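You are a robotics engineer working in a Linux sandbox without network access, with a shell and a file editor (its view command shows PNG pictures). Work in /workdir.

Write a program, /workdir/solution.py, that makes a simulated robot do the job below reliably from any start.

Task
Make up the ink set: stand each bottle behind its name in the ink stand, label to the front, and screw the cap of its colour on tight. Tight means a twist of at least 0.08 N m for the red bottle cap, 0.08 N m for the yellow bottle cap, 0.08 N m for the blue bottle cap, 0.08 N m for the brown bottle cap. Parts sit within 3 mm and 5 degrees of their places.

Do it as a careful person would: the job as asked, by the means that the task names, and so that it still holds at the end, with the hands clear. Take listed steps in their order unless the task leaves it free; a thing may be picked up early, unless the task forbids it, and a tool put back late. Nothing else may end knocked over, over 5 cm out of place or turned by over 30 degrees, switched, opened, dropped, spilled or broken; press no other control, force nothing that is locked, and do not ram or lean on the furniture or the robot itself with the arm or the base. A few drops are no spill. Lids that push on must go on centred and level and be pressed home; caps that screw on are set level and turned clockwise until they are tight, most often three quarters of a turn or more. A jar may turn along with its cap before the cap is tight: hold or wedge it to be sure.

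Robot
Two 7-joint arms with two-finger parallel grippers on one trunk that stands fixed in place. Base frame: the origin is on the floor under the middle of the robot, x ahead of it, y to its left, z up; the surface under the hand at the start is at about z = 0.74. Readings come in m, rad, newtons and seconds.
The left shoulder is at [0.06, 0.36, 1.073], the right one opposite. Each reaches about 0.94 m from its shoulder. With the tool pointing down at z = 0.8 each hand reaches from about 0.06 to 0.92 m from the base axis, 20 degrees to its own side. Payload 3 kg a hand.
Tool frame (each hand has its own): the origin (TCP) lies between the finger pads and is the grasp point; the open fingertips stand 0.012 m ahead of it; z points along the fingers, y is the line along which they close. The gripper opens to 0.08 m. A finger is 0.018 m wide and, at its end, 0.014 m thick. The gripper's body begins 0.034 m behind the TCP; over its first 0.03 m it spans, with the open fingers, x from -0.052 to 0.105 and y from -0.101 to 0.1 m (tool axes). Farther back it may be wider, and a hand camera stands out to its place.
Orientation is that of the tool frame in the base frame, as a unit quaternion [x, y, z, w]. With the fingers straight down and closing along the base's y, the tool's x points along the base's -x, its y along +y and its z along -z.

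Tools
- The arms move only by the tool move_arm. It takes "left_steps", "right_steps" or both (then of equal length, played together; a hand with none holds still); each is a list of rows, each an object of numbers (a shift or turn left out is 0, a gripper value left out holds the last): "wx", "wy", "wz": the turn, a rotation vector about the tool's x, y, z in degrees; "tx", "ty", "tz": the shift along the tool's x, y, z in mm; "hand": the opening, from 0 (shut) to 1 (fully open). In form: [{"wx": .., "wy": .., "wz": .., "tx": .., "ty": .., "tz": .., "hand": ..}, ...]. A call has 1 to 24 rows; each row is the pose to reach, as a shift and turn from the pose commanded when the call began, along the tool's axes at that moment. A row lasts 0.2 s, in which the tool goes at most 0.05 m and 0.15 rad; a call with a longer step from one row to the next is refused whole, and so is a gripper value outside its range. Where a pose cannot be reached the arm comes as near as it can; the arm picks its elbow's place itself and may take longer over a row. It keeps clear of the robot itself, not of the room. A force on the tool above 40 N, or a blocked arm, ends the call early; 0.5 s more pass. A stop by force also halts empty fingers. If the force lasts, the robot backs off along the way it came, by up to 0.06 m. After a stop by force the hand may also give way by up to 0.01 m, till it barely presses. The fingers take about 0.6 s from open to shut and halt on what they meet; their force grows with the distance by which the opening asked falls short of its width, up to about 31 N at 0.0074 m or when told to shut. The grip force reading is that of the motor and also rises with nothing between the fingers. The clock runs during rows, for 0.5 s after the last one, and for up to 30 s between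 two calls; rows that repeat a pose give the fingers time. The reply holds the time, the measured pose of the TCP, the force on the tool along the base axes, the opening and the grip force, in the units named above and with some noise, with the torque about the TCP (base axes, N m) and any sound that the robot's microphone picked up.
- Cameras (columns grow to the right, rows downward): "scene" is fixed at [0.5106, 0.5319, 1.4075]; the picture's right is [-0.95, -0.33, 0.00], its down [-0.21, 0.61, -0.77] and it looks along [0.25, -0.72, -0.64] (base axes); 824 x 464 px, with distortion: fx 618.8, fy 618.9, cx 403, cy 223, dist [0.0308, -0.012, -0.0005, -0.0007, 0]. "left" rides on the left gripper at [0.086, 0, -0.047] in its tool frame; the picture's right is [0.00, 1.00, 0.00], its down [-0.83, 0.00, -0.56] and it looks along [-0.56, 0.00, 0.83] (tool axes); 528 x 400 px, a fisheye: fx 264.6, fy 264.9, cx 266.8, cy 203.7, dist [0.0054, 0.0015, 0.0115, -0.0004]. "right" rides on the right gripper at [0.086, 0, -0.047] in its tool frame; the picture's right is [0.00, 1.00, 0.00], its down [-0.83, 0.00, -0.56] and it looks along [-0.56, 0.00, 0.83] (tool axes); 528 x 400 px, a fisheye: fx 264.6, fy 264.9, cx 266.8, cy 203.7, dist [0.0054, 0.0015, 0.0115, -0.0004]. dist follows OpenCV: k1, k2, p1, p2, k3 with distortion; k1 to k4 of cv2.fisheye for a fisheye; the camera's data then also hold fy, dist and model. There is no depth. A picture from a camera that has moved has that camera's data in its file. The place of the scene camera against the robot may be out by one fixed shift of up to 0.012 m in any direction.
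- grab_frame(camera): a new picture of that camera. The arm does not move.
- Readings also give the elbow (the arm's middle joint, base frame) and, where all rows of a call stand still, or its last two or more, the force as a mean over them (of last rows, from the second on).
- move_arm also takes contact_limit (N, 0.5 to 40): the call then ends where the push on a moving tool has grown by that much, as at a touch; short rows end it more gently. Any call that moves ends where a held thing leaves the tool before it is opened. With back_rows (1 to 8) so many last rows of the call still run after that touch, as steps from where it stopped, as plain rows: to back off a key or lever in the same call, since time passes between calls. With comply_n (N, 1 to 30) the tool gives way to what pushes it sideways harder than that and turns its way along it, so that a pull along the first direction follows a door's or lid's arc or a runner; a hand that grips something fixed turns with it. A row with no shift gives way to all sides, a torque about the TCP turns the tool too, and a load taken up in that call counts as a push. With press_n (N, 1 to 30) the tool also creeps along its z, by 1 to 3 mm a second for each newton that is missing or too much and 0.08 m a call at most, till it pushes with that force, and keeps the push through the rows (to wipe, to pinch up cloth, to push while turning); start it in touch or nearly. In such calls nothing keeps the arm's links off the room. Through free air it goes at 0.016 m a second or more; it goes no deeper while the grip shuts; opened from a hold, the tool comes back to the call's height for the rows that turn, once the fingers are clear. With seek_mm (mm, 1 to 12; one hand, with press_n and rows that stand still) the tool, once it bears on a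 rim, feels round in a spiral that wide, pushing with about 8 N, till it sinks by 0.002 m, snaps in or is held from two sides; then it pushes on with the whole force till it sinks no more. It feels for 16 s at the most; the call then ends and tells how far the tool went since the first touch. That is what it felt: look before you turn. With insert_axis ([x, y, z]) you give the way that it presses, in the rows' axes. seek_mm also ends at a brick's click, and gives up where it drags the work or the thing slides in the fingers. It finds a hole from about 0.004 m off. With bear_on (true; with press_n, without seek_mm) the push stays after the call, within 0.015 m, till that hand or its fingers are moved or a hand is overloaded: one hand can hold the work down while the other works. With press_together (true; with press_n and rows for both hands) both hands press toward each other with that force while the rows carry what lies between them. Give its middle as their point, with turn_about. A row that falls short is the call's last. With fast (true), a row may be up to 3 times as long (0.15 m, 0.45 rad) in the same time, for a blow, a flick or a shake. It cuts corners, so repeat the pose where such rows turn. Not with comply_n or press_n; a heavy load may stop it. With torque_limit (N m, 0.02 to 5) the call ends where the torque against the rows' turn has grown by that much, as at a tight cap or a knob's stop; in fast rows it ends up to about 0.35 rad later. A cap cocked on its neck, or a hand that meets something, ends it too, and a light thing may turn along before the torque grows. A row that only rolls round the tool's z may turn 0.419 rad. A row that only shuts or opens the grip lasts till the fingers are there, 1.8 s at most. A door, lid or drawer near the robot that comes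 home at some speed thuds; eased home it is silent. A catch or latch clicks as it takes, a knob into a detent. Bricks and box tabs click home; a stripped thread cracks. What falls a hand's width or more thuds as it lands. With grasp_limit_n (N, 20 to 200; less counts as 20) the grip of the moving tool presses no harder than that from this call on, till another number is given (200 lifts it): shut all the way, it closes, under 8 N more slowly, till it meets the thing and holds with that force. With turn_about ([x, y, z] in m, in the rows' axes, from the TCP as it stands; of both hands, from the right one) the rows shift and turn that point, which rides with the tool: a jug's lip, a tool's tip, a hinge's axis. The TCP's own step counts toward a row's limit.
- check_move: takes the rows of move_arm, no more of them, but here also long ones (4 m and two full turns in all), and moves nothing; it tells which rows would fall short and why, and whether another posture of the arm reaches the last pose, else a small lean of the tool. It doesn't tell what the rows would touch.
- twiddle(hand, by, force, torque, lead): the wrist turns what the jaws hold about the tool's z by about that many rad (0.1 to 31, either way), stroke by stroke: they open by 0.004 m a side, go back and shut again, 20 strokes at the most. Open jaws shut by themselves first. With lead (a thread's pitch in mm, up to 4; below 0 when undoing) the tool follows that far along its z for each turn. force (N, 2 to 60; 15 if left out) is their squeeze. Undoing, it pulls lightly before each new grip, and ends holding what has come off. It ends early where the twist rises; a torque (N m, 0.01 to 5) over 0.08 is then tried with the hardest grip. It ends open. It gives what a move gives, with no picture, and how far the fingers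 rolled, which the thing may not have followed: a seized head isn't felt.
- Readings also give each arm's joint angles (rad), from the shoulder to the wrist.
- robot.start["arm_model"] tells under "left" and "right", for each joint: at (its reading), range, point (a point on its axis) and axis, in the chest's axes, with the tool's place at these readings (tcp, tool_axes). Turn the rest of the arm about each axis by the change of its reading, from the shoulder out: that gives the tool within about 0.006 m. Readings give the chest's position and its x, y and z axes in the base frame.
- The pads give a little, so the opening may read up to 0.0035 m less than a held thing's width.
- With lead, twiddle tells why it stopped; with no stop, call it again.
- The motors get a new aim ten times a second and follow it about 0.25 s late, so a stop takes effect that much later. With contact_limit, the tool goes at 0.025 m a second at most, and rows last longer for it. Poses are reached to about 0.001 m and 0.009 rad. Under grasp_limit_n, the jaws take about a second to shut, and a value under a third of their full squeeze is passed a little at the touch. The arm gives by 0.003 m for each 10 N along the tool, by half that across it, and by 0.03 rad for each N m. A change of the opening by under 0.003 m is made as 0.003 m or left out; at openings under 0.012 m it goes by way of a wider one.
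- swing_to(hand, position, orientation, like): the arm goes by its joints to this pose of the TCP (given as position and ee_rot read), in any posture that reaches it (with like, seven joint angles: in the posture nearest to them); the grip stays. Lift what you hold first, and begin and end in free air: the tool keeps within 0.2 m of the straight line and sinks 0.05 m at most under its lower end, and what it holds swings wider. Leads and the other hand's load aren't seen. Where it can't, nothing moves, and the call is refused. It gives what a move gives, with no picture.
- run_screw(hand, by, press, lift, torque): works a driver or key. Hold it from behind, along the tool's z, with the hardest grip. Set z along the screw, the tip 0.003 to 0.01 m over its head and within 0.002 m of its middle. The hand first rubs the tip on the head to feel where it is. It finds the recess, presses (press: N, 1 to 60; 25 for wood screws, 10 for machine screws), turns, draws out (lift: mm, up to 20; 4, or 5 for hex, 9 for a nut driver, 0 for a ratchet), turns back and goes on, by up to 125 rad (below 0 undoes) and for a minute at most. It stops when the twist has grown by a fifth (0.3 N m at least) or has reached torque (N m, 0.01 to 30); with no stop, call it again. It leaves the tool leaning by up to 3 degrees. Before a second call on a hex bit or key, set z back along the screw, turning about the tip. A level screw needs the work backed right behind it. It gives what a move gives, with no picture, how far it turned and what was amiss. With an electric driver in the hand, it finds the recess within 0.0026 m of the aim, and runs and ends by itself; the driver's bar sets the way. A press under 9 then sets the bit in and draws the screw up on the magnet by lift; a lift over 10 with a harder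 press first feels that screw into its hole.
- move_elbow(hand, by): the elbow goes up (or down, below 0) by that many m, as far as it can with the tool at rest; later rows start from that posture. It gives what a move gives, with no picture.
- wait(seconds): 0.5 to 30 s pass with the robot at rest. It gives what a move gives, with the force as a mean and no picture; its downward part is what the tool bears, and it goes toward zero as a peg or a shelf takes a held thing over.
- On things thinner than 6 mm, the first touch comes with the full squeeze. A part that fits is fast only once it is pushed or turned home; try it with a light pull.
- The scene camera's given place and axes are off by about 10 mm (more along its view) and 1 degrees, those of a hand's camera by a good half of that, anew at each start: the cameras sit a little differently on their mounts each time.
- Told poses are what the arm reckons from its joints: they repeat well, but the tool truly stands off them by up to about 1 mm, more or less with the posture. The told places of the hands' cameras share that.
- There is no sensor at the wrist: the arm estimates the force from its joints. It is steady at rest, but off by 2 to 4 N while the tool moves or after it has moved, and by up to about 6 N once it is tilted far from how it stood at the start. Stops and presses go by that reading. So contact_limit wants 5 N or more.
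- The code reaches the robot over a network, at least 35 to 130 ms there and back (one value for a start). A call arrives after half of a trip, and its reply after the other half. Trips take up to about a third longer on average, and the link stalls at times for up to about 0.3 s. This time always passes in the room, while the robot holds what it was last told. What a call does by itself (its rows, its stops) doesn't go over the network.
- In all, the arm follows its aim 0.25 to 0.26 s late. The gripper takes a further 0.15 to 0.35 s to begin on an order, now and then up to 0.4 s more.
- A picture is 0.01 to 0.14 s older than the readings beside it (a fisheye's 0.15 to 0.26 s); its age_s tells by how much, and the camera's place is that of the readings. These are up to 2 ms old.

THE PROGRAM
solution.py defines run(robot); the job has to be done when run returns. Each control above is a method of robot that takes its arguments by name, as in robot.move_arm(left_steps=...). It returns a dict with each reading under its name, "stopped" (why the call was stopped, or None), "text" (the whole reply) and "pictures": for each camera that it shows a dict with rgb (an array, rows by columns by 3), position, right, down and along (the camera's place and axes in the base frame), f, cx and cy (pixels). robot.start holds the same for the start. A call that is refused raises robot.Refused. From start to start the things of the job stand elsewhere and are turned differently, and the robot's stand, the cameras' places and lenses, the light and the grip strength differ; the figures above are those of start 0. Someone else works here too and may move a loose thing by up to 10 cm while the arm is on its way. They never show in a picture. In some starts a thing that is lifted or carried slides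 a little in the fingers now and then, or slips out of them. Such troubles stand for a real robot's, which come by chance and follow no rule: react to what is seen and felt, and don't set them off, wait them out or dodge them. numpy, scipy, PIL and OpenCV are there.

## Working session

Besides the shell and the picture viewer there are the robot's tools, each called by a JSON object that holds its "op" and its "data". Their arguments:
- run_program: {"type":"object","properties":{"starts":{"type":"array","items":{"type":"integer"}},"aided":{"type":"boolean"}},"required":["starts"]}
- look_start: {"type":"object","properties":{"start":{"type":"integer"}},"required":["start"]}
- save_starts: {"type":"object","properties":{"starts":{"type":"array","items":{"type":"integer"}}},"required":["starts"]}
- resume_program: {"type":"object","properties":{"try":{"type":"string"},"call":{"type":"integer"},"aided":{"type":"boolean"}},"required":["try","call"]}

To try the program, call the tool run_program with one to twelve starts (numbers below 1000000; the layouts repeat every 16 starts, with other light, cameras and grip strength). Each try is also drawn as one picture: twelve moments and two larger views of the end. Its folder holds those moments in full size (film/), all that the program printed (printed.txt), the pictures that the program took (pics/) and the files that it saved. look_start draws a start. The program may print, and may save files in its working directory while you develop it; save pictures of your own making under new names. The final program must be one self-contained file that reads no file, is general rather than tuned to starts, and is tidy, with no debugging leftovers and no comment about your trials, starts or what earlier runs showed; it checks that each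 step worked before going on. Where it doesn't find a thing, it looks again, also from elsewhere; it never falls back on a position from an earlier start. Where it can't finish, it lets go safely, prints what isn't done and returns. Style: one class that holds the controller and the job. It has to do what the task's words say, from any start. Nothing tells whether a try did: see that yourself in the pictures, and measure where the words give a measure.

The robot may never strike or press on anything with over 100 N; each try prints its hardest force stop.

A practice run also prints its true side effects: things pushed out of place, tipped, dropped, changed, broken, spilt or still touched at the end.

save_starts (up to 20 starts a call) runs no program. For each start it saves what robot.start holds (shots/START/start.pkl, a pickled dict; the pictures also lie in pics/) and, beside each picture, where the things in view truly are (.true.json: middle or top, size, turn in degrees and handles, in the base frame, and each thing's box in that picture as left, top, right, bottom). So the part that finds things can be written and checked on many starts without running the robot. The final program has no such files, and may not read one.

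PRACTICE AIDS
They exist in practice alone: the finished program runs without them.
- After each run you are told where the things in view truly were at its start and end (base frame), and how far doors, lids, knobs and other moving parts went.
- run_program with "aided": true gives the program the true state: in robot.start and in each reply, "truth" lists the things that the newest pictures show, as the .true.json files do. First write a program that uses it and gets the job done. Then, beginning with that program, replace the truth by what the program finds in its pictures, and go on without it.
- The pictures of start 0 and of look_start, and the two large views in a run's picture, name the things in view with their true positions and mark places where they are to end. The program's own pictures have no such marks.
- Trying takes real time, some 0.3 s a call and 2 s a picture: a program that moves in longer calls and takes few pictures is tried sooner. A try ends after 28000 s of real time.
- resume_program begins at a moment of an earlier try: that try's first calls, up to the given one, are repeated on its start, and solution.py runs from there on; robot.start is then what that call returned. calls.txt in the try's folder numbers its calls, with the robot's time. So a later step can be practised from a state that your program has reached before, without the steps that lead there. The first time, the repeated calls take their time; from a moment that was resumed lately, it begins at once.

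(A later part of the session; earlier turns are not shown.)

{"op": "run_program", "data": {"starts": [48,49,50,51,52,53,54,55,56,57,58,60], "aided": true}}

```text
start 48: the program ran to its end; ended at 799 s after 470 calls; force stops 0; side effects: none; picture: runs/016_start48/film.png
truly, at the start (base frame, m): madder ink bottle middle [0.744, 0.178, 0.775], turned -94.0 degrees; weld ink bottle middle [0.694, -0.018, 0.775], turned 112.0 degrees; woad ink bottle middle [0.675, 0.059, 0.775], turned -84.0 degrees; walnut ink bottle middle [0.821, 0.181, 0.775], turned 19.0 degrees; red bottle cap middle [0.698, -0.299, 0.748], turned -114.0 degrees; yellow bottle cap middle [0.702, -0.152, 0.748], turned 76.0 degrees; blue bottle cap middle [0.78, -0.23, 0.748], turned -58.0 degrees; brown bottle cap middle [0.753, -0.144, 0.748], turned -75.0 degrees; brush yoke middle [0.72, 0.37, 0.745], turned -87.0 degrees; pine brush head middle [0.85, 0.278, 0.786], turned -90.0 degrees; hemp brush head middle [0.85, 0.319, 0.786], turned -90.0 degrees; flax brush head middle [0.85, 0.36, 0.786], turned -90.0 degrees; heather brush head middle [0.85, 0.401, 0.786], turned -90.0 degrees; ink stand middle [0.83, -0.07, 0.754], turned -90.0 degrees
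truly, at the end (base frame, m): madder ink bottle middle [0.83, 0.008, 0.783], turned -90.0 degrees; weld ink bottle middle [0.83, -0.044, 0.783], turned -92.0 degrees; woad ink bottle middle [0.83, -0.096, 0.783], turned -92.0 degrees; walnut ink bottle middle [0.83, -0.148, 0.783], turned -92.0 degrees; red bottle cap middle [0.83, 0.008, 0.813], turned -98.0 degrees; yellow bottle cap middle [0.83, -0.044, 0.813], turned 74.0 degrees; blue bottle cap middle [0.83, -0.096, 0.813], turned -70.0 degrees; brown bottle cap middle [0.83, -0.148, 0.813], turned -56.0 degrees; brush yoke middle [0.72, 0.37, 0.745], turned -87.0 degrees; grooved cheek middle [0.66, -0.735, 0.75], turned -90.0 degrees; rush brush head middle [0.85, 0.442, 0.786], turned -90.0 degrees; heather brush head middle [0.85, 0.401, 0.786], turned -90.0 degrees; grooved cheek middle [0.708, -0.735, 0.75], turned 90.0 degrees
{'SLID ': 2, 'TRUE SLIDE': 2, 'DROPPED': 0, 'NO ROUTE': 0, 'NOT SEEN': 0, 'PICK = False': 0, 'LOOK_FROM': 6, 'LOWER': 11} The ink set is made up.

start 49: the program ran to its end; ended at 727 s after 403 calls; force stops 0; side effects: none; picture: runs/016_start49/film.png
truly, at the start (base frame, m): madder ink bottle middle [0.656, 0.204, 0.775], turned -70.0 degrees; weld ink bottle middle [0.659, 0.025, 0.775], turned -104.0 degrees; woad ink bottle middle [0.635, 0.12, 0.775], turned -73.0 degrees; walnut ink bottle middle [0.712, 0.109, 0.775], turned -77.0 degrees; red bottle cap middle [0.55, -0.241, 0.748], turned -66.0 degrees; yellow bottle cap middle [0.622, -0.162, 0.748], turned -98.0 degrees; blue bottle cap middle [0.709, -0.253, 0.748], turned -107.0 degrees; brown bottle cap middle [0.661, -0.208, 0.748], turned -91.0 degrees; pine brush head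 middle [0.75, 0.278, 0.786], turned -90.0 degrees; hemp brush head middle [0.75, 0.319, 0.786], turned -90.0 degrees; flax brush head middle [0.75, 0.36, 0.786], turned -90.0 degrees; heather brush head middle [0.75, 0.401, 0.786], turned -90.0 degrees; brush yoke middle [0.62, 0.37, 0.745], turned -87.0 degrees; rush brush head middle [0.75, 0.442, 0.786], turned -90.0 degrees; ink set leaflet middle [0.893, -0.029, 0.873], turned -94.0 degrees; ink stand middle [0.73, -0.07, 0.754], turned -90.0 degrees
truly, at the end (base frame, m): madder ink bottle middle [0.73, 0.009, 0.783], turned -92.0 degrees; weld ink bottle middle [0.73, -0.043, 0.783], turned -92.0 degrees; woad ink bottle middle [0.73, -0.095, 0.783], turned -92.0 degrees; walnut ink bottle middle [0.73, -0.147, 0.783], turned -92.0 degrees; red bottle cap middle [0.73, 0.009, 0.813], turned -47.0 degrees; yellow bottle cap middle [0.73, -0.043, 0.813], turned -79.0 degrees; blue bottle cap middle [0.73, -0.095, 0.813], turned -129.0 degrees; brown bottle cap middle [0.73, -0.147, 0.813], turned -83.0 degrees; brush yoke middle [0.62, 0.37, 0.745], turned -87.0 degrees; rush brush head middle [0.75, 0.442, 0.786], turned -90.0 degrees; heather brush head middle [0.75, 0.401, 0.786], turned -90.0 degrees; flax brush head middle [0.75, 0.36, 0.786], turned -90.0 degrees; hemp brush head middle [0.75, 0.319, 0.786], turned -90.0 degrees; grooved cheek middle [0.56, -0.735, 0.75], turned -90.0 degrees; mould divider middle [0.69, -0.665, 0.75], turned -87.0 degrees; grooved cheek middle [0.608, -0.735, 0.75], turned 90.0 degrees
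{'SLID ': 1, 'TRUE SLIDE': 0, 'DROPPED': 0, 'NO ROUTE': 0, 'NOT SEEN': 0, 'PICK = False': 0, 'LOOK_FROM': 5, 'LOWER': 9} The ink set is made up.

start 50: the program ran to its end; ended at 1096 s after 685 calls; force stops 0; side effects: none; picture: runs/016_start50/film.png
truly, at the start (base frame, m): madder ink bottle middle [0.769, 0.318, 0.775], turned -76.0 degrees; weld ink bottle middle [0.738, 0.098, 0.775], turned 107.0 degrees; woad ink bottle middle [0.647, 0.09, 0.775], turned -112.0 degrees; walnut ink bottle middle [0.67, 0.167, 0.775], turned -23.0 degrees; red bottle cap middle [0.664, -0.126, 0.748], turned -110.0 degrees; yellow bottle cap middle [0.671, 0.001, 0.748], turned 108.0 degrees; blue bottle cap middle [0.822, -0.198, 0.748], turned -55.0 degrees; brown bottle cap middle [0.741, -0.054, 0.748], turned -122.0 degrees; pine brush head middle [0.85, 0.378, 0.786], turned -90.0 degrees; hemp brush head middle [0.85, 0.419, 0.786], turned -90.0 degrees; brush yoke middle [0.72, 0.47, 0.745], turned -87.0 degrees; flax brush head middle [0.85, 0.46, 0.786], turned -90.0 degrees; heather brush head middle [0.85, 0.501, 0.786], turned -90.0 degrees; ink stand middle [0.83, 0.03, 0.754], turned -90.0 degrees; rush brush head middle [0.85, 0.542, 0.786], turned -90.0 degrees
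truly, at the end (base frame, m): madder ink bottle middle [0.83, 0.108, 0.783], turned -92.0 degrees; weld ink bottle middle [0.83, 0.056, 0.783], turned -92.0 degrees; woad ink bottle middle [0.83, 0.004, 0.783], turned -92.0 degrees; walnut ink bottle middle [0.83, -0.048, 0.783], turned -92.0 degrees; red bottle cap middle [0.83, 0.108, 0.813], turned -92.0 degrees; yellow bottle cap middle [0.83, 0.056, 0.813], turned 116.0 degrees; blue bottle cap middle [0.83, 0.004, 0.813], turned -37.0 degrees; brown bottle cap middle [0.83, -0.048, 0.813], turned -124.0 degrees; grooved cheek middle [0.66, -0.635, 0.75], turned -90.0 degrees; brush yoke middle [0.72, 0.47, 0.745], turned -87.0 degrees; grooved cheek middle [0.708, -0.635, 0.75], turned 90.0 degrees; mould divider middle [0.79, -0.565, 0.75], turned -87.0 degrees; flax brush head middle [0.85, 0.46, 0.786], turned -90.0 degrees; heather brush head middle [0.85, 0.501, 0.786], turned -90.0 degrees; mould divider middle [0.79, -0.612, 0.75], turned -92.0 degrees; hemp brush head middle [0.85, 0.419, 0.786], turned -90.0 degrees
{'SLID ': 1, 'TRUE SLIDE': 0, 'DROPPED': 2, 'NO ROUTE': 0, 'NOT SEEN': 0, 'PICK = False': 0, 'LOOK_FROM': 13, 'LOWER': 9} The ink set is made up.

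start 51: the program ran to its end; ended at 838 s after 479 calls; force stops 0; side effects: none; picture: runs/016_start51/film.png
truly, at the start (base frame, m): madder ink bottle middle [0.627, 0.294, 0.775], turned 61.0 degrees; weld ink bottle middle [0.664, 0.088, 0.775], turned -2.0 degrees; woad ink bottle middle [0.696, 0.241, 0.775], turned -74.0 degrees; walnut ink bottle middle [0.792, 0.208, 0.775], turned -83.0 degrees; red bottle cap middle [0.592, -0.136, 0.748], turned -122.0 degrees; yellow bottle cap middle [0.614, 0.032, 0.748], turned -63.0 degrees; blue bottle cap middle [0.621, -0.212, 0.748], turned 28.0 degrees; brown bottle cap middle [0.695, -0.067, 0.748], turned 133.0 degrees; ink stand middle [0.78, 0.03, 0.754], turned -90.0 degrees; pine brush head middle [0.8, 0.378, 0.786], turned -90.0 degrees
truly, at the end (base frame, m): madder ink bottle middle [0.78, 0.109, 0.783], turned -91.0 degrees; weld ink bottle middle [0.78, 0.057, 0.783], turned -92.0 degrees; woad ink bottle middle [0.78, 0.005, 0.783], turned -92.0 degrees; walnut ink bottle middle [0.78, -0.047, 0.783], turned -92.0 degrees; red bottle cap middle [0.78, 0.109, 0.813], turned -103.0 degrees; yellow bottle cap middle [0.78, 0.057, 0.813], turned -54.0 degrees; blue bottle cap middle [0.78, 0.005, 0.813], turned 46.0 degrees; brown bottle cap middle [0.78, -0.047, 0.813], turned 131.0 degrees; brush yoke middle [0.67, 0.47, 0.745], turned -87.0 degrees; grooved cheek middle [0.61, -0.635, 0.75], turned -90.0 degrees; grooved cheek middle [0.658, -0.635, 0.75], turned 90.0 degrees; mould divider middle [0.74, -0.565, 0.75], turned -87.0 degrees; flax brush head middle [0.8, 0.46, 0.786], turned -90.0 degrees; heather brush head middle [0.8, 0.501, 0.786], turned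 -90.0 degrees; hemp brush head middle [0.8, 0.419, 0.786], turned -90.0 degrees; rush brush head middle [0.8, 0.542, 0.786], turned -90.0 degrees
{'SLID ': 0, 'TRUE SLIDE': 1, 'DROPPED': 0, 'NO ROUTE': 0, 'NOT SEEN': 1, 'PICK = False': 0, 'LOOK_FROM': 4, 'LOWER': 13} The ink set is made up.

start 52: the program ran to its end; ended at 749 s after 435 calls; force stops 0; side effects: none; picture: runs/016_start52/film.png
truly, at the start (base frame, m): madder ink bottle middle [0.605, 0.349, 0.775], turned -76.0 degrees; weld ink bottle middle [0.616, 0.178, 0.775], turned -154.0 degrees; woad ink bottle middle [0.671, 0.283, 0.775], turned 68.0 degrees; walnut ink bottle middle [0.803, 0.372, 0.775], turned -100.0 degrees; red bottle cap middle [0.62, -0.06, 0.748], turned -63.0 degrees; yellow bottle cap middle [0.612, 0.05, 0.748], turned -112.0 degrees; blue bottle cap middle [0.755, -0.117, 0.748], turned -41.0 degrees; brown bottle cap middle [0.691, 0.008, 0.748], turned -58.0 degrees; pine brush head middle [0.8, 0.478, 0.786], turned -90.0 degrees; brush yoke middle [0.67, 0.57, 0.745], turned -87.0 degrees; hemp brush head middle [0.8, 0.519, 0.786], turned -90.0 degrees; ink stand middle [0.78, 0.13, 0.754], turned -90.0 degrees; flax brush head middle [0.8, 0.56, 0.786], turned -90.0 degrees; heather brush head middle [0.8, 0.601, 0.786], turned -90.0 degrees; mould divider middle [0.74, -0.465, 0.75], turned -87.0 degrees; ink set leaflet middle [0.981, 0.109, 0.873], turned -92.0 degrees
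truly, at the end (base frame, m): madder ink bottle middle [0.78, 0.208, 0.783], turned -92.0 degrees; weld ink bottle middle [0.78, 0.156, 0.783], turned -92.0 degrees; woad ink bottle middle [0.78, 0.104, 0.783], turned -92.0 degrees; walnut ink bottle middle [0.78, 0.052, 0.783], turned -92.0 degrees; red bottle cap middle [0.78, 0.208, 0.813], turned -34.0 degrees; yellow bottle cap middle [0.78, 0.156, 0.813], turned -103.0 degrees; blue bottle cap middle [0.78, 0.104, 0.813], turned -44.0 degrees; brown bottle cap middle [0.78, 0.052, 0.813], turned -80.0 degrees; grooved cheek middle [0.61, -0.535, 0.75], turned -90.0 degrees; grooved cheek middle [0.658, -0.535, 0.75], turned 90.0 degrees; brush yoke middle [0.67, 0.57, 0.745], turned -87.0 degrees; mould divider middle [0.74, -0.465, 0.75], turned -87.0 degrees; mould divider middle [0.74, -0.512, 0.75], turned -92.0 degrees; mould divider middle [0.74, -0.559, 0.75], turned -88.0 degrees; pine brush head middle [0.8, 0.478, 0.786], turned -90.0 degrees; hemp brush head middle [0.8, 0.519, 0.786], turned -90.0 degrees
{'SLID ': 0, 'TRUE SLIDE': 1, 'DROPPED': 0, 'NO ROUTE': 0, 'NOT SEEN': 0, 'PICK = False': 0, 'LOOK_FROM': 7, 'LOWER': 11} The ink set is made up.

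start 53: the program ran to its end; ended at 67 s after 36 calls; force stops 0; side effects: none; picture: runs/016_start53/film.png
truly, at the start (base frame, m): madder ink bottle middle [0.595, 0.221, 0.775], turned -78.0 degrees; weld ink bottle middle [0.64, 0.018, 0.775], turned 90.0 degrees; woad ink bottle middle [0.616, 0.125, 0.775], turned -85.0 degrees; walnut ink bottle middle [0.766, 0.24, 0.775], turned -70.0 degrees; red bottle cap middle [0.678, -0.217, 0.748], turned -115.0 degrees; yellow bottle cap middle [0.715, -0.096, 0.748], turned -152.0 degrees; blue bottle cap middle [0.761, -0.201, 0.748], turned -146.0 degrees; brown bottle cap middle [0.616, -0.12, 0.748], turned -62.0 degrees; pine brush head middle [0.8, 0.378, 0.786], turned -90.0 degrees; hemp brush head middle [0.8, 0.419, 0.786], turned -90.0 degrees; brush yoke middle [0.67, 0.47, 0.745], turned -87.0 degrees; flax brush head middle [0.8, 0.46, 0.786], turned -90.0 degrees; heather brush head middle [0.8, 0.501, 0.786], turned -90.0 degrees; rush brush head middle [0.8, 0.542, 0.786], turned -90.0 degrees; ink stand middle [0.78, 0.03, 0.754], turned -90.0 degrees; mould divider middle [0.74, -0.565, 0.75], turned -87.0 degrees
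truly, at the end (base frame, m): madder ink bottle middle [0.595, 0.221, 0.775], turned -78.0 degrees; weld ink bottle middle [0.64, 0.018, 0.775], turned 90.0 degrees; woad ink bottle middle [0.616, 0.125, 0.775], turned -85.0 degrees; walnut ink bottle middle [0.766, 0.24, 0.775], turned -70.0 degrees; red bottle cap middle [0.678, -0.217, 0.748], turned -115.0 degrees; yellow bottle cap middle [0.715, -0.096, 0.748], turned -152.0 degrees; blue bottle cap middle [0.761, -0.201, 0.748], turned -146.0 degrees; brown bottle cap middle [0.616, -0.12, 0.748], turned -62.0 degrees; brush yoke middle [0.67, 0.47, 0.745], turned -87.0 degrees; grooved cheek middle [0.61, -0.635, 0.75], turned -90.0 degrees; grooved cheek middle [0.658, -0.635, 0.75], turned 90.0 degrees; mould divider middle [0.74, -0.565, 0.75], turned -87.0 degrees; flax brush head middle [0.8, 0.46, 0.786], turned -90.0 degrees; heather brush head middle [0.8, 0.501, 0.786], turned -90.0 degrees; hemp brush head middle [0.8, 0.419, 0.786], turned -90.0 degrees; rush brush head middle [0.8, 0.542, 0.786], turned -90.0 degrees
{'SLID ': 0, 'TRUE SLIDE': 0, 'DROPPED': 0, 'NO ROUTE': 0, 'NOT SEEN': 0, 'PICK = False': 0, 'LOOK_FROM': 0, 'LOWER': 0} Not done: the red bottle is not in its pocket; the yellow bottle is not in its pocket; the blue bottle is not in its pocket; the brown bottle is not in its pocket; the red cap is not screwed on tight; the yellow cap is not screwed on tight; the blue cap is not screwed on tight; the brown cap is not

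start 54: the program ran to its end; ended at 875 s after 509 calls; force stops 0; side effects: none; picture: runs/016_start54/film.png
truly, at the start (base frame, m): madder ink bottle middle [0.64, 0.274, 0.775], turned -63.0 degrees; weld ink bottle middle [0.63, 0.062, 0.775], turned 86.0 degrees; woad ink bottle middle [0.555, 0.076, 0.775], turned -57.0 degrees; walnut ink bottle middle [0.618, 0.152, 0.775], turned -63.0 degrees; red bottle cap middle [0.728, -0.161, 0.748], turned 138.0 degrees; yellow bottle cap middle [0.603, -0.01, 0.748], turned -32.0 degrees; blue bottle cap middle [0.561, -0.149, 0.748], turned -42.0 degrees; brown bottle cap middle [0.631, -0.157, 0.748], turned -88.0 degrees; pine brush head middle [0.75, 0.378, 0.786], turned -90.0 degrees; hemp brush head middle [0.75, 0.419, 0.786], turned -90.0 degrees; ink set leaflet middle [0.898, -0.025, 0.873], turned -85.0 degrees; ink stand middle [0.73, 0.03, 0.754], turned -90.0 degrees; flax brush head middle [0.75, 0.46, 0.786], turned -90.0 degrees; brush yoke middle [0.62, 0.47, 0.745], turned -87.0 degrees; heather brush head middle [0.75, 0.501, 0.786], turned -90.0 degrees; rush brush head middle [0.75, 0.542, 0.786], turned -90.0 degrees
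truly, at the end (base frame, m): madder ink bottle middle [0.73, 0.108, 0.783], turned -92.0 degrees; weld ink bottle middle [0.73, 0.056, 0.783], turned -92.0 degrees; woad ink bottle middle [0.73, 0.004, 0.783], turned -92.0 degrees; walnut ink bottle middle [0.73, -0.048, 0.783], turned -92.0 degrees; red bottle cap middle [0.73, 0.108, 0.813], turned -144.0 degrees; yellow bottle cap middle [0.73, 0.056, 0.813], turned -23.0 degrees; blue bottle cap middle [0.73, 0.004, 0.813], turned -34.0 degrees; brown bottle cap middle [0.73, -0.048, 0.813], turned -80.0 degrees; brush yoke middle [0.62, 0.47, 0.745], turned -87.0 degrees; grooved cheek middle [0.56, -0.635, 0.75], turned -90.0 degrees; grooved cheek middle [0.608, -0.635, 0.75], turned 90.0 degrees; flax brush head middle [0.75, 0.46, 0.786], turned -90.0 degrees; heather brush head middle [0.75, 0.501, 0.786], turned -90.0 degrees; mould divider middle [0.69, -0.565, 0.75], turned -87.0 degrees; hemp brush head middle [0.75, 0.419, 0.786], turned -90.0 degrees; rush brush head middle [0.75, 0.542, 0.786], turned -90.0 degrees
{'SLID ': 1, 'TRUE SLIDE': 0, 'DROPPED': 0, 'NO ROUTE': 0, 'NOT SEEN': 0, 'PICK = False': 0, 'LOOK_FROM': 7, 'LOWER': 9} The ink set is made up.

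start 55: the program ran to its end; ended at 787 s after 467 calls; force stops 0; side effects: none; picture: runs/016_start55/film.png
truly, at the start (base frame, m): madder ink bottle middle [0.771, 0.314, 0.775], turned -107.0 degrees; weld ink bottle middle [0.738, 0.083, 0.775], turned -97.0 degrees; woad ink bottle middle [0.684, 0.223, 0.775], turned -108.0 degrees; walnut ink bottle middle [0.842, 0.288, 0.775], turned -31.0 degrees; red bottle cap middle [0.799, -0.156, 0.748], turned 117.0 degrees; yellow bottle cap middle [0.736, -0.069, 0.748], turned 17.0 degrees; blue bottle cap middle [0.793, -0.23, 0.748], turned 31.0 degrees; brown bottle cap middle [0.677, -0.169, 0.748], turned -114.0 degrees
truly, at the end (base frame, m): madder ink bottle middle [0.83, 0.108, 0.783], turned -92.0 degrees; weld ink bottle middle [0.83, 0.056, 0.783], turned -92.0 degrees; woad ink bottle middle [0.83, 0.004, 0.783], turned -92.0 degrees; walnut ink bottle middle [0.83, -0.048, 0.783], turned -92.0 degrees; red bottle cap middle [0.83, 0.108, 0.813], turned 93.0 degrees; yellow bottle cap middle [0.83, 0.056, 0.813], turned 5.0 degrees; blue bottle cap middle [0.83, 0.004, 0.813], turned 48.0 degrees; brown bottle cap middle [0.83, -0.048, 0.813], turned -116.0 degrees; grooved cheek middle [0.66, -0.635, 0.75], turned -90.0 degrees; brush yoke middle [0.72, 0.47, 0.745], turned -87.0 degrees; grooved cheek middle [0.708, -0.635, 0.75], turned 90.0 degrees; mould divider middle [0.79, -0.565, 0.75], turned -87.0 degrees; heather brush head middle [0.85, 0.501, 0.786], turned -90.0 degrees; flax brush head middle [0.85, 0.46, 0.786], turned -90.0 degrees; mould divider middle [0.79, -0.612, 0.75], turned -92.0 degrees; rush brush head middle [0.85, 0.542, 0.786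], turned -90.0 degrees
{'SLID ': 1, 'TRUE SLIDE': 0, 'DROPPED': 0, 'NO ROUTE': 0, 'NOT SEEN': 0, 'PICK = False': 0, 'LOOK_FROM': 5, 'LOWER': 9} The ink set is made up.

start 56: the program ran to its end; ended at 794 s after 462 calls; force stops 0; side effects: none; picture: runs/016_start56/film.png
truly, at the start (base frame, m): madder ink bottle middle [0.601, 0.28, 0.775], turned -64.0 degrees; weld ink bottle middle [0.619, 0.034, 0.775], turned -90.0 degrees; woad ink bottle middle [0.707, 0.152, 0.775], turned -158.0 degrees; walnut ink bottle middle [0.678, 0.302, 0.775], turned -113.0 degrees; red bottle cap middle [0.674, -0.159, 0.748], turned -79.0 degrees; yellow bottle cap middle [0.697, 0.016, 0.748], turned 152.0 degrees; blue bottle cap middle [0.817, -0.134, 0.748], turned -107.0 degrees; brown bottle cap middle [0.645, -0.066, 0.748], turned -60.0 degrees; ink stand middle [0.78, 0.08, 0.754], turned -90.0 degrees; brush yoke middle [0.67, 0.52, 0.745], turned -87.0 degrees; pine brush head middle [0.8, 0.428, 0.786], turned -90.0 degrees; hemp brush head middle [0.8, 0.469, 0.786], turned -90.0 degrees; flax brush head middle [0.8, 0.51, 0.786], turned -90.0 degrees
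truly, at the end (base frame, m): madder ink bottle middle [0.78, 0.158, 0.783], turned -92.0 degrees; weld ink bottle middle [0.78, 0.106, 0.783], turned -92.0 degrees; woad ink bottle middle [0.78, 0.054, 0.783], turned -91.0 degrees; walnut ink bottle middle [0.78, 0.002, 0.783], turned -92.0 degrees; red bottle cap middle [0.78, 0.158, 0.813], turned -61.0 degrees; yellow bottle cap middle [0.78, 0.106, 0.813], turned 131.0 degrees; blue bottle cap middle [0.78, 0.054, 0.813], turned -101.0 degrees; brown bottle cap middle [0.78, 0.002, 0.813], turned -70.0 degrees; grooved cheek middle [0.61, -0.585, 0.75], turned -90.0 degrees; brush yoke middle [0.67, 0.52, 0.745], turned -87.0 degrees; grooved cheek middle [0.658, -0.585, 0.75], turned 90.0 degrees; mould divider middle [0.74, -0.515, 0.75], turned -87.0 degrees; mould divider middle [0.74, -0.562, 0.75], turned -92.0 degrees; hemp brush head middle [0.8, 0.469, 0.786], turned -90.0 degrees; flax brush head middle [0.8, 0.51, 0.786], turned -90.0 degrees; pine brush head middle [0.8, 0.428, 0.786], turned -90.0 degrees
{'SLID ': 0, 'TRUE SLIDE': 1, 'DROPPED': 1, 'NO ROUTE': 0, 'NOT SEEN': 0, 'PICK = False': 0, 'LOOK_FROM': 10, 'LOWER': 10} The ink set is made up.

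start 57: the program ran to its end; ended at 839 s after 511 calls; force stops 0; side effects: none; picture: runs/016_start57/film.png
truly, at the start (base frame, m): madder ink bottle middle [0.739, 0.264, 0.775], turned 104.0 degrees; weld ink bottle middle [0.594, 0.07, 0.775], turned -171.0 degrees; woad ink bottle middle [0.586, 0.157, 0.775], turned -71.0 degrees; walnut ink bottle middle [0.729, 0.184, 0.775], turned -138.0 degrees; red bottle cap middle [0.54, -0.23, 0.748], turned -81.0 degrees; yellow bottle cap middle [0.622, -0.065, 0.748], turned 94.0 degrees; blue bottle cap middle [0.691, -0.272, 0.748], turned -46.0 degrees; brown bottle cap middle [0.57, -0.108, 0.748], turned -76.0 degrees; brush yoke middle [0.62, 0.42, 0.745], turned -87.0 degrees; pine brush head middle [0.75, 0.328, 0.786], turned -90.0 degrees; hemp brush head middle [0.75, 0.369, 0.786], turned -90.0 degrees; flax brush head middle [0.75, 0.41, 0.786], turned -90.0 degrees; heather brush head middle [0.75, 0.451, 0.786], turned -90.0 degrees; ink stand middle [0.73, -0.02, 0.754], turned -90.0 degrees; rush brush head middle [0.75, 0.492, 0.786], turned -90.0 degrees
truly, at the end (base frame, m): madder ink bottle middle [0.73, 0.058, 0.783], turned -92.0 degrees; weld ink bottle middle [0.73, 0.006, 0.783], turned -91.0 degrees; woad ink bottle middle [0.73, -0.046, 0.783], turned -92.0 degrees; walnut ink bottle middle [0.73, -0.098, 0.783], turned -91.0 degrees; red bottle cap middle [0.73, 0.058, 0.813], turned -72.0 degrees; yellow bottle cap middle [0.73, 0.006, 0.813], turned 102.0 degrees; blue bottle cap middle [0.73, -0.046, 0.813], turned -29.0 degrees; brown bottle cap middle [0.73, -0.098, 0.813], turned -87.0 degrees; brush yoke middle [0.62, 0.42, 0.745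], turned -87.0 degrees; rush brush head middle [0.75, 0.492, 0.786], turned -90.0 degrees; heather brush head middle [0.75, 0.451, 0.786], turned -90.0 degrees; grooved cheek middle [0.56, -0.685, 0.75], turned -90.0 degrees; flax brush head middle [0.75, 0.41, 0.786], turned -90.0 degrees; hemp brush head middle [0.75, 0.369, 0.786], turned -90.0 degrees; grooved cheek middle [0.608, -0.685, 0.75], turned 90.0 degrees; mould divider middle [0.69, -0.615, 0.75], turned -87.0 degrees
{'SLID ': 3, 'TRUE SLIDE': 0, 'DROPPED': 0, 'NO ROUTE': 0, 'NOT SEEN': 0, 'PICK = False': 1, 'LOOK_FROM': 6, 'LOWER': 12} The ink set is made up.

start 58: the program ran to its end; ended at 786 s after 441 calls; force stops 0; side effects: none; picture: runs/016_start58/film.png
truly, at the start (base frame, m): madder ink bottle middle [0.735, 0.281, 0.775], turned -71.0 degrees; weld ink bottle middle [0.674, -0.01, 0.775], turned -103.0 degrees; woad ink bottle middle [0.65, 0.148, 0.775], turned 40.0 degrees; walnut ink bottle middle [0.82, 0.231, 0.775], turned -90.0 degrees; red bottle cap middle [0.6, -0.161, 0.748], turned -115.0 degrees; yellow bottle cap middle [0.692, -0.146, 0.748], turned 71.0 degrees; blue bottle cap middle [0.752, -0.259, 0.748], turned -95.0 degrees; brown bottle cap middle [0.644, -0.218, 0.748], turned -64.0 degrees; ink stand middle [0.78, -0.02, 0.754], turned -90.0 degrees; pine brush head middle [0.8, 0.328, 0.786], turned -90.0 degrees; brush yoke middle [0.67, 0.42, 0.745], turned -87.0 degrees; hemp brush head middle [0.8, 0.369, 0.786], turned -90.0 degrees; flax brush head middle [0.8, 0.41, 0.786], turned -90.0 degrees
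truly, at the end (base frame, m): madder ink bottle middle [0.78, 0.059, 0.783], turned -92.0 degrees; weld ink bottle middle [0.78, 0.007, 0.783], turned -92.0 degrees; woad ink bottle middle [0.78, -0.045, 0.783], turned -92.0 degrees; walnut ink bottle middle [0.78, -0.097, 0.783], turned -92.0 degrees; red bottle cap middle [0.78, 0.059, 0.813], turned -100.0 degrees; yellow bottle cap middle [0.78, 0.007, 0.813], turned 78.0 degrees; blue bottle cap middle [0.78, -0.045, 0.813], turned -86.0 degrees; brown bottle cap middle [0.78, -0.097, 0.813], turned -56.0 degrees; brush yoke middle [0.67, 0.42, 0.745], turned -87.0 degrees; grooved cheek middle [0.61, -0.685, 0.75], turned -90.0 degrees; grooved cheek middle [0.658, -0.685, 0.75], turned 90.0 degrees; rush brush head middle [0.8, 0.492, 0.786], turned -90.0 degrees; heather brush head middle [0.8, 0.451, 0.786], turned -90.0 degrees; flax brush head middle [0.8, 0.41, 0.786], turned -90.0 degrees; mould divider middle [0.74, -0.615, 0.75], turned -87.0 degrees; hemp brush head middle [0.8, 0.369, 0.786], turned -90.0 degrees
{'SLID ': 2, 'TRUE SLIDE': 0, 'DROPPED': 1, 'NO ROUTE': 0, 'NOT SEEN': 0, 'PICK = False': 0, 'LOOK_FROM': 9, 'LOWER': 10} The ink set is made up.

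start 60: the program ran to its end; ended at 1295 s after 866 calls; force stops 0; side effects: none; picture: runs/016_start60/film.png
truly, at the start (base frame, m): madder ink bottle middle [0.72, 0.286, 0.775], turned -82.0 degrees; weld ink bottle middle [0.784, 0.037, 0.775], turned 145.0 degrees; woad ink bottle middle [0.706, 0.167, 0.775], turned 29.0 degrees; walnut ink bottle middle [0.82, 0.186, 0.775], turned -58.0 degrees; red bottle cap middle [0.698, -0.221, 0.748], turned -116.0 degrees; yellow bottle cap middle [0.825, -0.143, 0.748], turned -105.0 degrees; blue bottle cap middle [0.702, -0.061, 0.748], turned -105.0 degrees; brown bottle cap middle [0.809, -0.09, 0.748], turned -110.0 degrees; brush yoke middle [0.77, 0.47, 0.745], turned -87.0 degrees
truly, at the end (base frame, m): madder ink bottle middle [0.88, 0.109, 0.783], turned -92.0 degrees; weld ink bottle middle [0.88, 0.057, 0.783], turned -92.0 degrees; woad ink bottle middle [0.88, 0.005, 0.783], turned -92.0 degrees; walnut ink bottle middle [0.88, -0.048, 0.783], turned -90.0 degrees; red bottle cap middle [0.88, 0.109, 0.813], turned -98.0 degrees; yellow bottle cap middle [0.88, 0.057, 0.813], turned -128.0 degrees; blue bottle cap middle [0.88, 0.005, 0.813], turned -108.0 degrees; brown bottle cap middle [0.809, -0.09, 0.748], turned -110.0 degrees; grooved cheek middle [0.71, -0.635, 0.75], turned -90.0 degrees; brush yoke middle [0.77, 0.47, 0.745], turned -87.0 degrees; grooved cheek middle [0.758, -0.635, 0.75], turned 90.0 degrees
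{'SLID ': 5, 'TRUE SLIDE': 5, 'DROPPED': 0, 'NO ROUTE': 0, 'NOT SEEN': 0, 'PICK = False': 1, 'LOOK_FROM': 52, 'LOWER': 29} Not done: the brown bottle is not in its pocket; the brown cap is not screwed on tight
```

```bash
cd /workdir; cat runs/016_start53/trace.txt | cut -c1-200; for s in 50 56 58; do echo "== $s"; grep -B3 -A4 DROPPED runs/016_start$s/trace.txt | cut -c1-250; done; grep -E "TRUE SLIDE|SLID |NOT SEEN" runs/016_*/trace.txt | cut -c10-130
```

```text
  18.4  FIND_STAND = (array([784.,  38., 768.,   0.]), '') 
Stopped: the right camera does not make out the stand
Not done: the red bottle is not in its pocket; the yellow bottle is not in its pocket; the blue bottle is not in its pocket; the brown bottle is not in its pocket; the red cap is not screwed on tight;
== 50
 167.5   measure view29 brown bottle fit([670.4 167.5 740.3] h66.5 tilt[ 0. -0.] n44 1.00)
 167.5   measure view29 brown bottle fit([670.3 167.8 740.6] h66.8 tilt[ 0.  -0.6] n44 1.00)
 167.5  PICK = True 
 168.7  DROPPED brown bottle [670.3 167.7 822.4  86.3  15.    0. ] 0.0131
 169.3   MOVE right False [ 500. -480. 1050.    0.    0.    0.] err [ 170.3  647.7 -222.8] [ 11.4 -12.1  85.9] F [-1.0, -1.3, -2.1] Tz 0.01 op 0.0 stopped in row 1 (right hand): the held thing left the tool; the comma 
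 171.9   MOVE left False [690.5 110.  930.  -21.6   0.    0. ] err [-81.8 157.4  51.6] [-0.1  0.   9.6] F [-1.2, -0.1, 0.8] Tz -0.05 op 0.037  
 171.9  LOOK_FROM left [690.5 110.  930.  -21.6   0.    0. ] = None 
 180.2   NOTE view30 brown bottle None -> [674.  168.1 740. ] None
--
 227.0   measure view39 brown bottle fit([673.5 169.  740.5] h70.1 tilt[ 0.  -0.6] n44 1.00)
 227.0  PICK = True 
 229.5  MOVE right False [831.3 -47.9 847.5  19.4  14.7   0. ] err [-158.3  200.7    0.4] [-0.  -0.2 67. ] F [0.0, -0.4, -1.4] Tz 0.08 op 0.0 stopped in row 3 (right hand): the held thing left the tool; the comma 
 229.5  DROPPED brown bottle [673.  152.8 847.9  86.3  15.    0. ] 0.0
 239.6   NOTE view40 brown bottle None -> [672.9 169.2 740. ] None
 239.6  LOOK_FROM left [690.8 109.9 930.  -21.6   0.    0. ] = None 
 243.5   NOTE view41 brown bottle [672.9 169.2 740. ] -> [673. 169. 740.] 73.2967
 243.5  LOOK_FROM left [672.9 169.2 865.   72.7   0.    0. ] = None 
== 56
  94.9   measure view16 yellow bottle fit([618.9  35.2 740.5] h0.8 tilt[-0.2  0. ] n44 1.00)
  94.9  PICK = True 
  96.7  MOVE left False [780.1 106.3 845.5  -0.2   0.    0. ] err [-160.2  -71.4  -20.4] [0.1 0.  0.9] F [-0.7, -1.3, -0.4] Tz -0.07 op 0.0 stopped in row 1 (left hand): the held thing left the tool; the comman 
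  96.7  DROPPED yellow bottle [619.9  34.9 825.1   0.8   0.    0. ] 0.0
 106.6   NOTE view17 yellow bottle None -> [620.1  33.8 740. ] None
 106.6  LOOK_FROM right [640.3  -0.  930.   31.8   0.    0. ] = None 
 115.9   NOTE view18 blue bottle None -> [707.3 152.  740. ] None
 115.9  LOOK_FROM left [753.8   3.5 930.  -27.2   0.    0. ] = None 
== 58
 125.5   measure view21 blue bottle fit([652.2 149.2 740.7] h129.9 tilt[ 0.  -0.1] n44 1.00)
 125.5  PICK = True 
 128.4  MOVE right False [781.6 -46.1 847.5 -30.3  15.    0. ] err [-117.1  158.3    0.6] [ -0.1  -0.1 116.7] F [0.7, 1.8, 0.8] Tz -0.07 op 0.0 stopped in row 5 (right hand): the held thing left the tool; the comma 
 128.4  DROPPED blue bottle [664.5 112.2 848.1  86.6  15.    0. ] 0.0
 138.6   NOTE view22 blue bottle None -> [647.5 143.7 740. ] None
 138.6  LOOK_FROM left [640.1  60.  930.  -27.3   0.    0. ] = None 
 143.1  LOOK_FROM left [647.5 143.7 865.   69.8   0.    0. ] = None 
 147.0  LOOK_FROM left [647.7 144.5 865.  -20.1   0.    0. ] = None 
start48/trace.txt: 147.8  SLID view24 [ 0.7  0.1 -0.5] [ 0.  -0.4 -0.7]
start48/trace.txt: 185.2  TRUE SLIDE yellow bottle view29 [-0.1  2.4 -1.8] tilt 1
start48/trace.txt: 185.2  SLID view29 [-0.6 -0.3 -0.7] [-0.2 -0.4  4.4]
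start48/trace.txt: 672.7  TRUE SLIDE red cap view65 [ 1.3  0.7 -1.1] tilt 0
start49/trace.txt: 136.3  SLID view23 [-1.1  0.3  0.2] [ 0.1  0.4 -0.9]
start50/trace.txt: 303.5  SLID view50 [ 0.  -0.3 -0.8] [-0.1  0.2  0.7]
start51/trace.txt: 199.3  TRUE SLIDE red bottle view32 [ -3.6  -0.8 -12. ] tilt 0
start51/trace.txt: 199.3  LOAD NOT SEEN view32 [0. 0. 0.] [ 0. -0.  0.]
start52/trace.txt: 224.4  TRUE SLIDE blue bottle view39 [-1.6  0.7  0.5] tilt 0
start54/trace.txt: 181.5  SLID view30 [ 0.6 -0.4 -0.4] [-0.1 -0.4  1. ]
start55/trace.txt: 157.1  SLID view28 [-0.3  0.2 -0.7] [0.2 0.2 0.2]
start56/trace.txt: 487.8  TRUE SLIDE blue cap view58 [-0.   0.6 -2.3] tilt 1
start57/trace.txt:  96.7  SLID view17 [-1.   0.1 -0. ] [ 0.   0.4 -0.4]
start57/trace.txt: 131.0  SLID view22 [-0.2 -0.2 -0.2] [-0.1 -0.   4.2]
start57/trace.txt: 390.4  SLID view51 [-0.3 -0.   1.5] [ 1.1 -3.1  0. ]
start58/trace.txt: 174.6  SLID view30 [0.4 0.1 0.1] [ 0.1 -0.2 -3.2]
start58/trace.txt: 210.2  SLID view35 [-0.8  0.5 -0.5] [0.2 0.3 0.2]
start60/trace.txt: 122.6  SLID view20 [ 0.9 -0.1 -0.4] [-0.1 -0.3  5.3]
start60/trace.txt: 171.4  SLID view29 [ 1.5 -0.2 -0.7] [ 0.  -0.5 -0.4]
start60/trace.txt: 261.7  SLID view45 [-0.8 -0.3  0.1] [-0.3  0.7 -0. ]
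start60/trace.txt: 271.6  SLID view47 [-1.2 -0.4  0. ] [-0.4  1.1 -0.1]
start60/trace.txt: 498.9  SLID view104 [-0.8 -0.   0.2] [-1.3  3.6 -0.2]
start60/trace.txt: 503.5  TRUE SLIDE blue cap view105 [-0.9 -1.1 -0.2] tilt 3
start60/trace.txt: 508.2  TRUE SLIDE blue cap view106 [-0.5 -0.5 -1. ] tilt 4
start60/trace.txt: 513.0  TRUE SLIDE blue cap view107 [-0.5 -1.1 -0.3] tilt 3
start60/trace.txt: 520.0  TRUE SLIDE blue cap view108 [ 0.1 -0.8 -0.8] tilt 3
start60/trace.txt: 530.6  TRUE SLIDE blue cap view109 [-0.2  0.3  0.5] tilt 4
```

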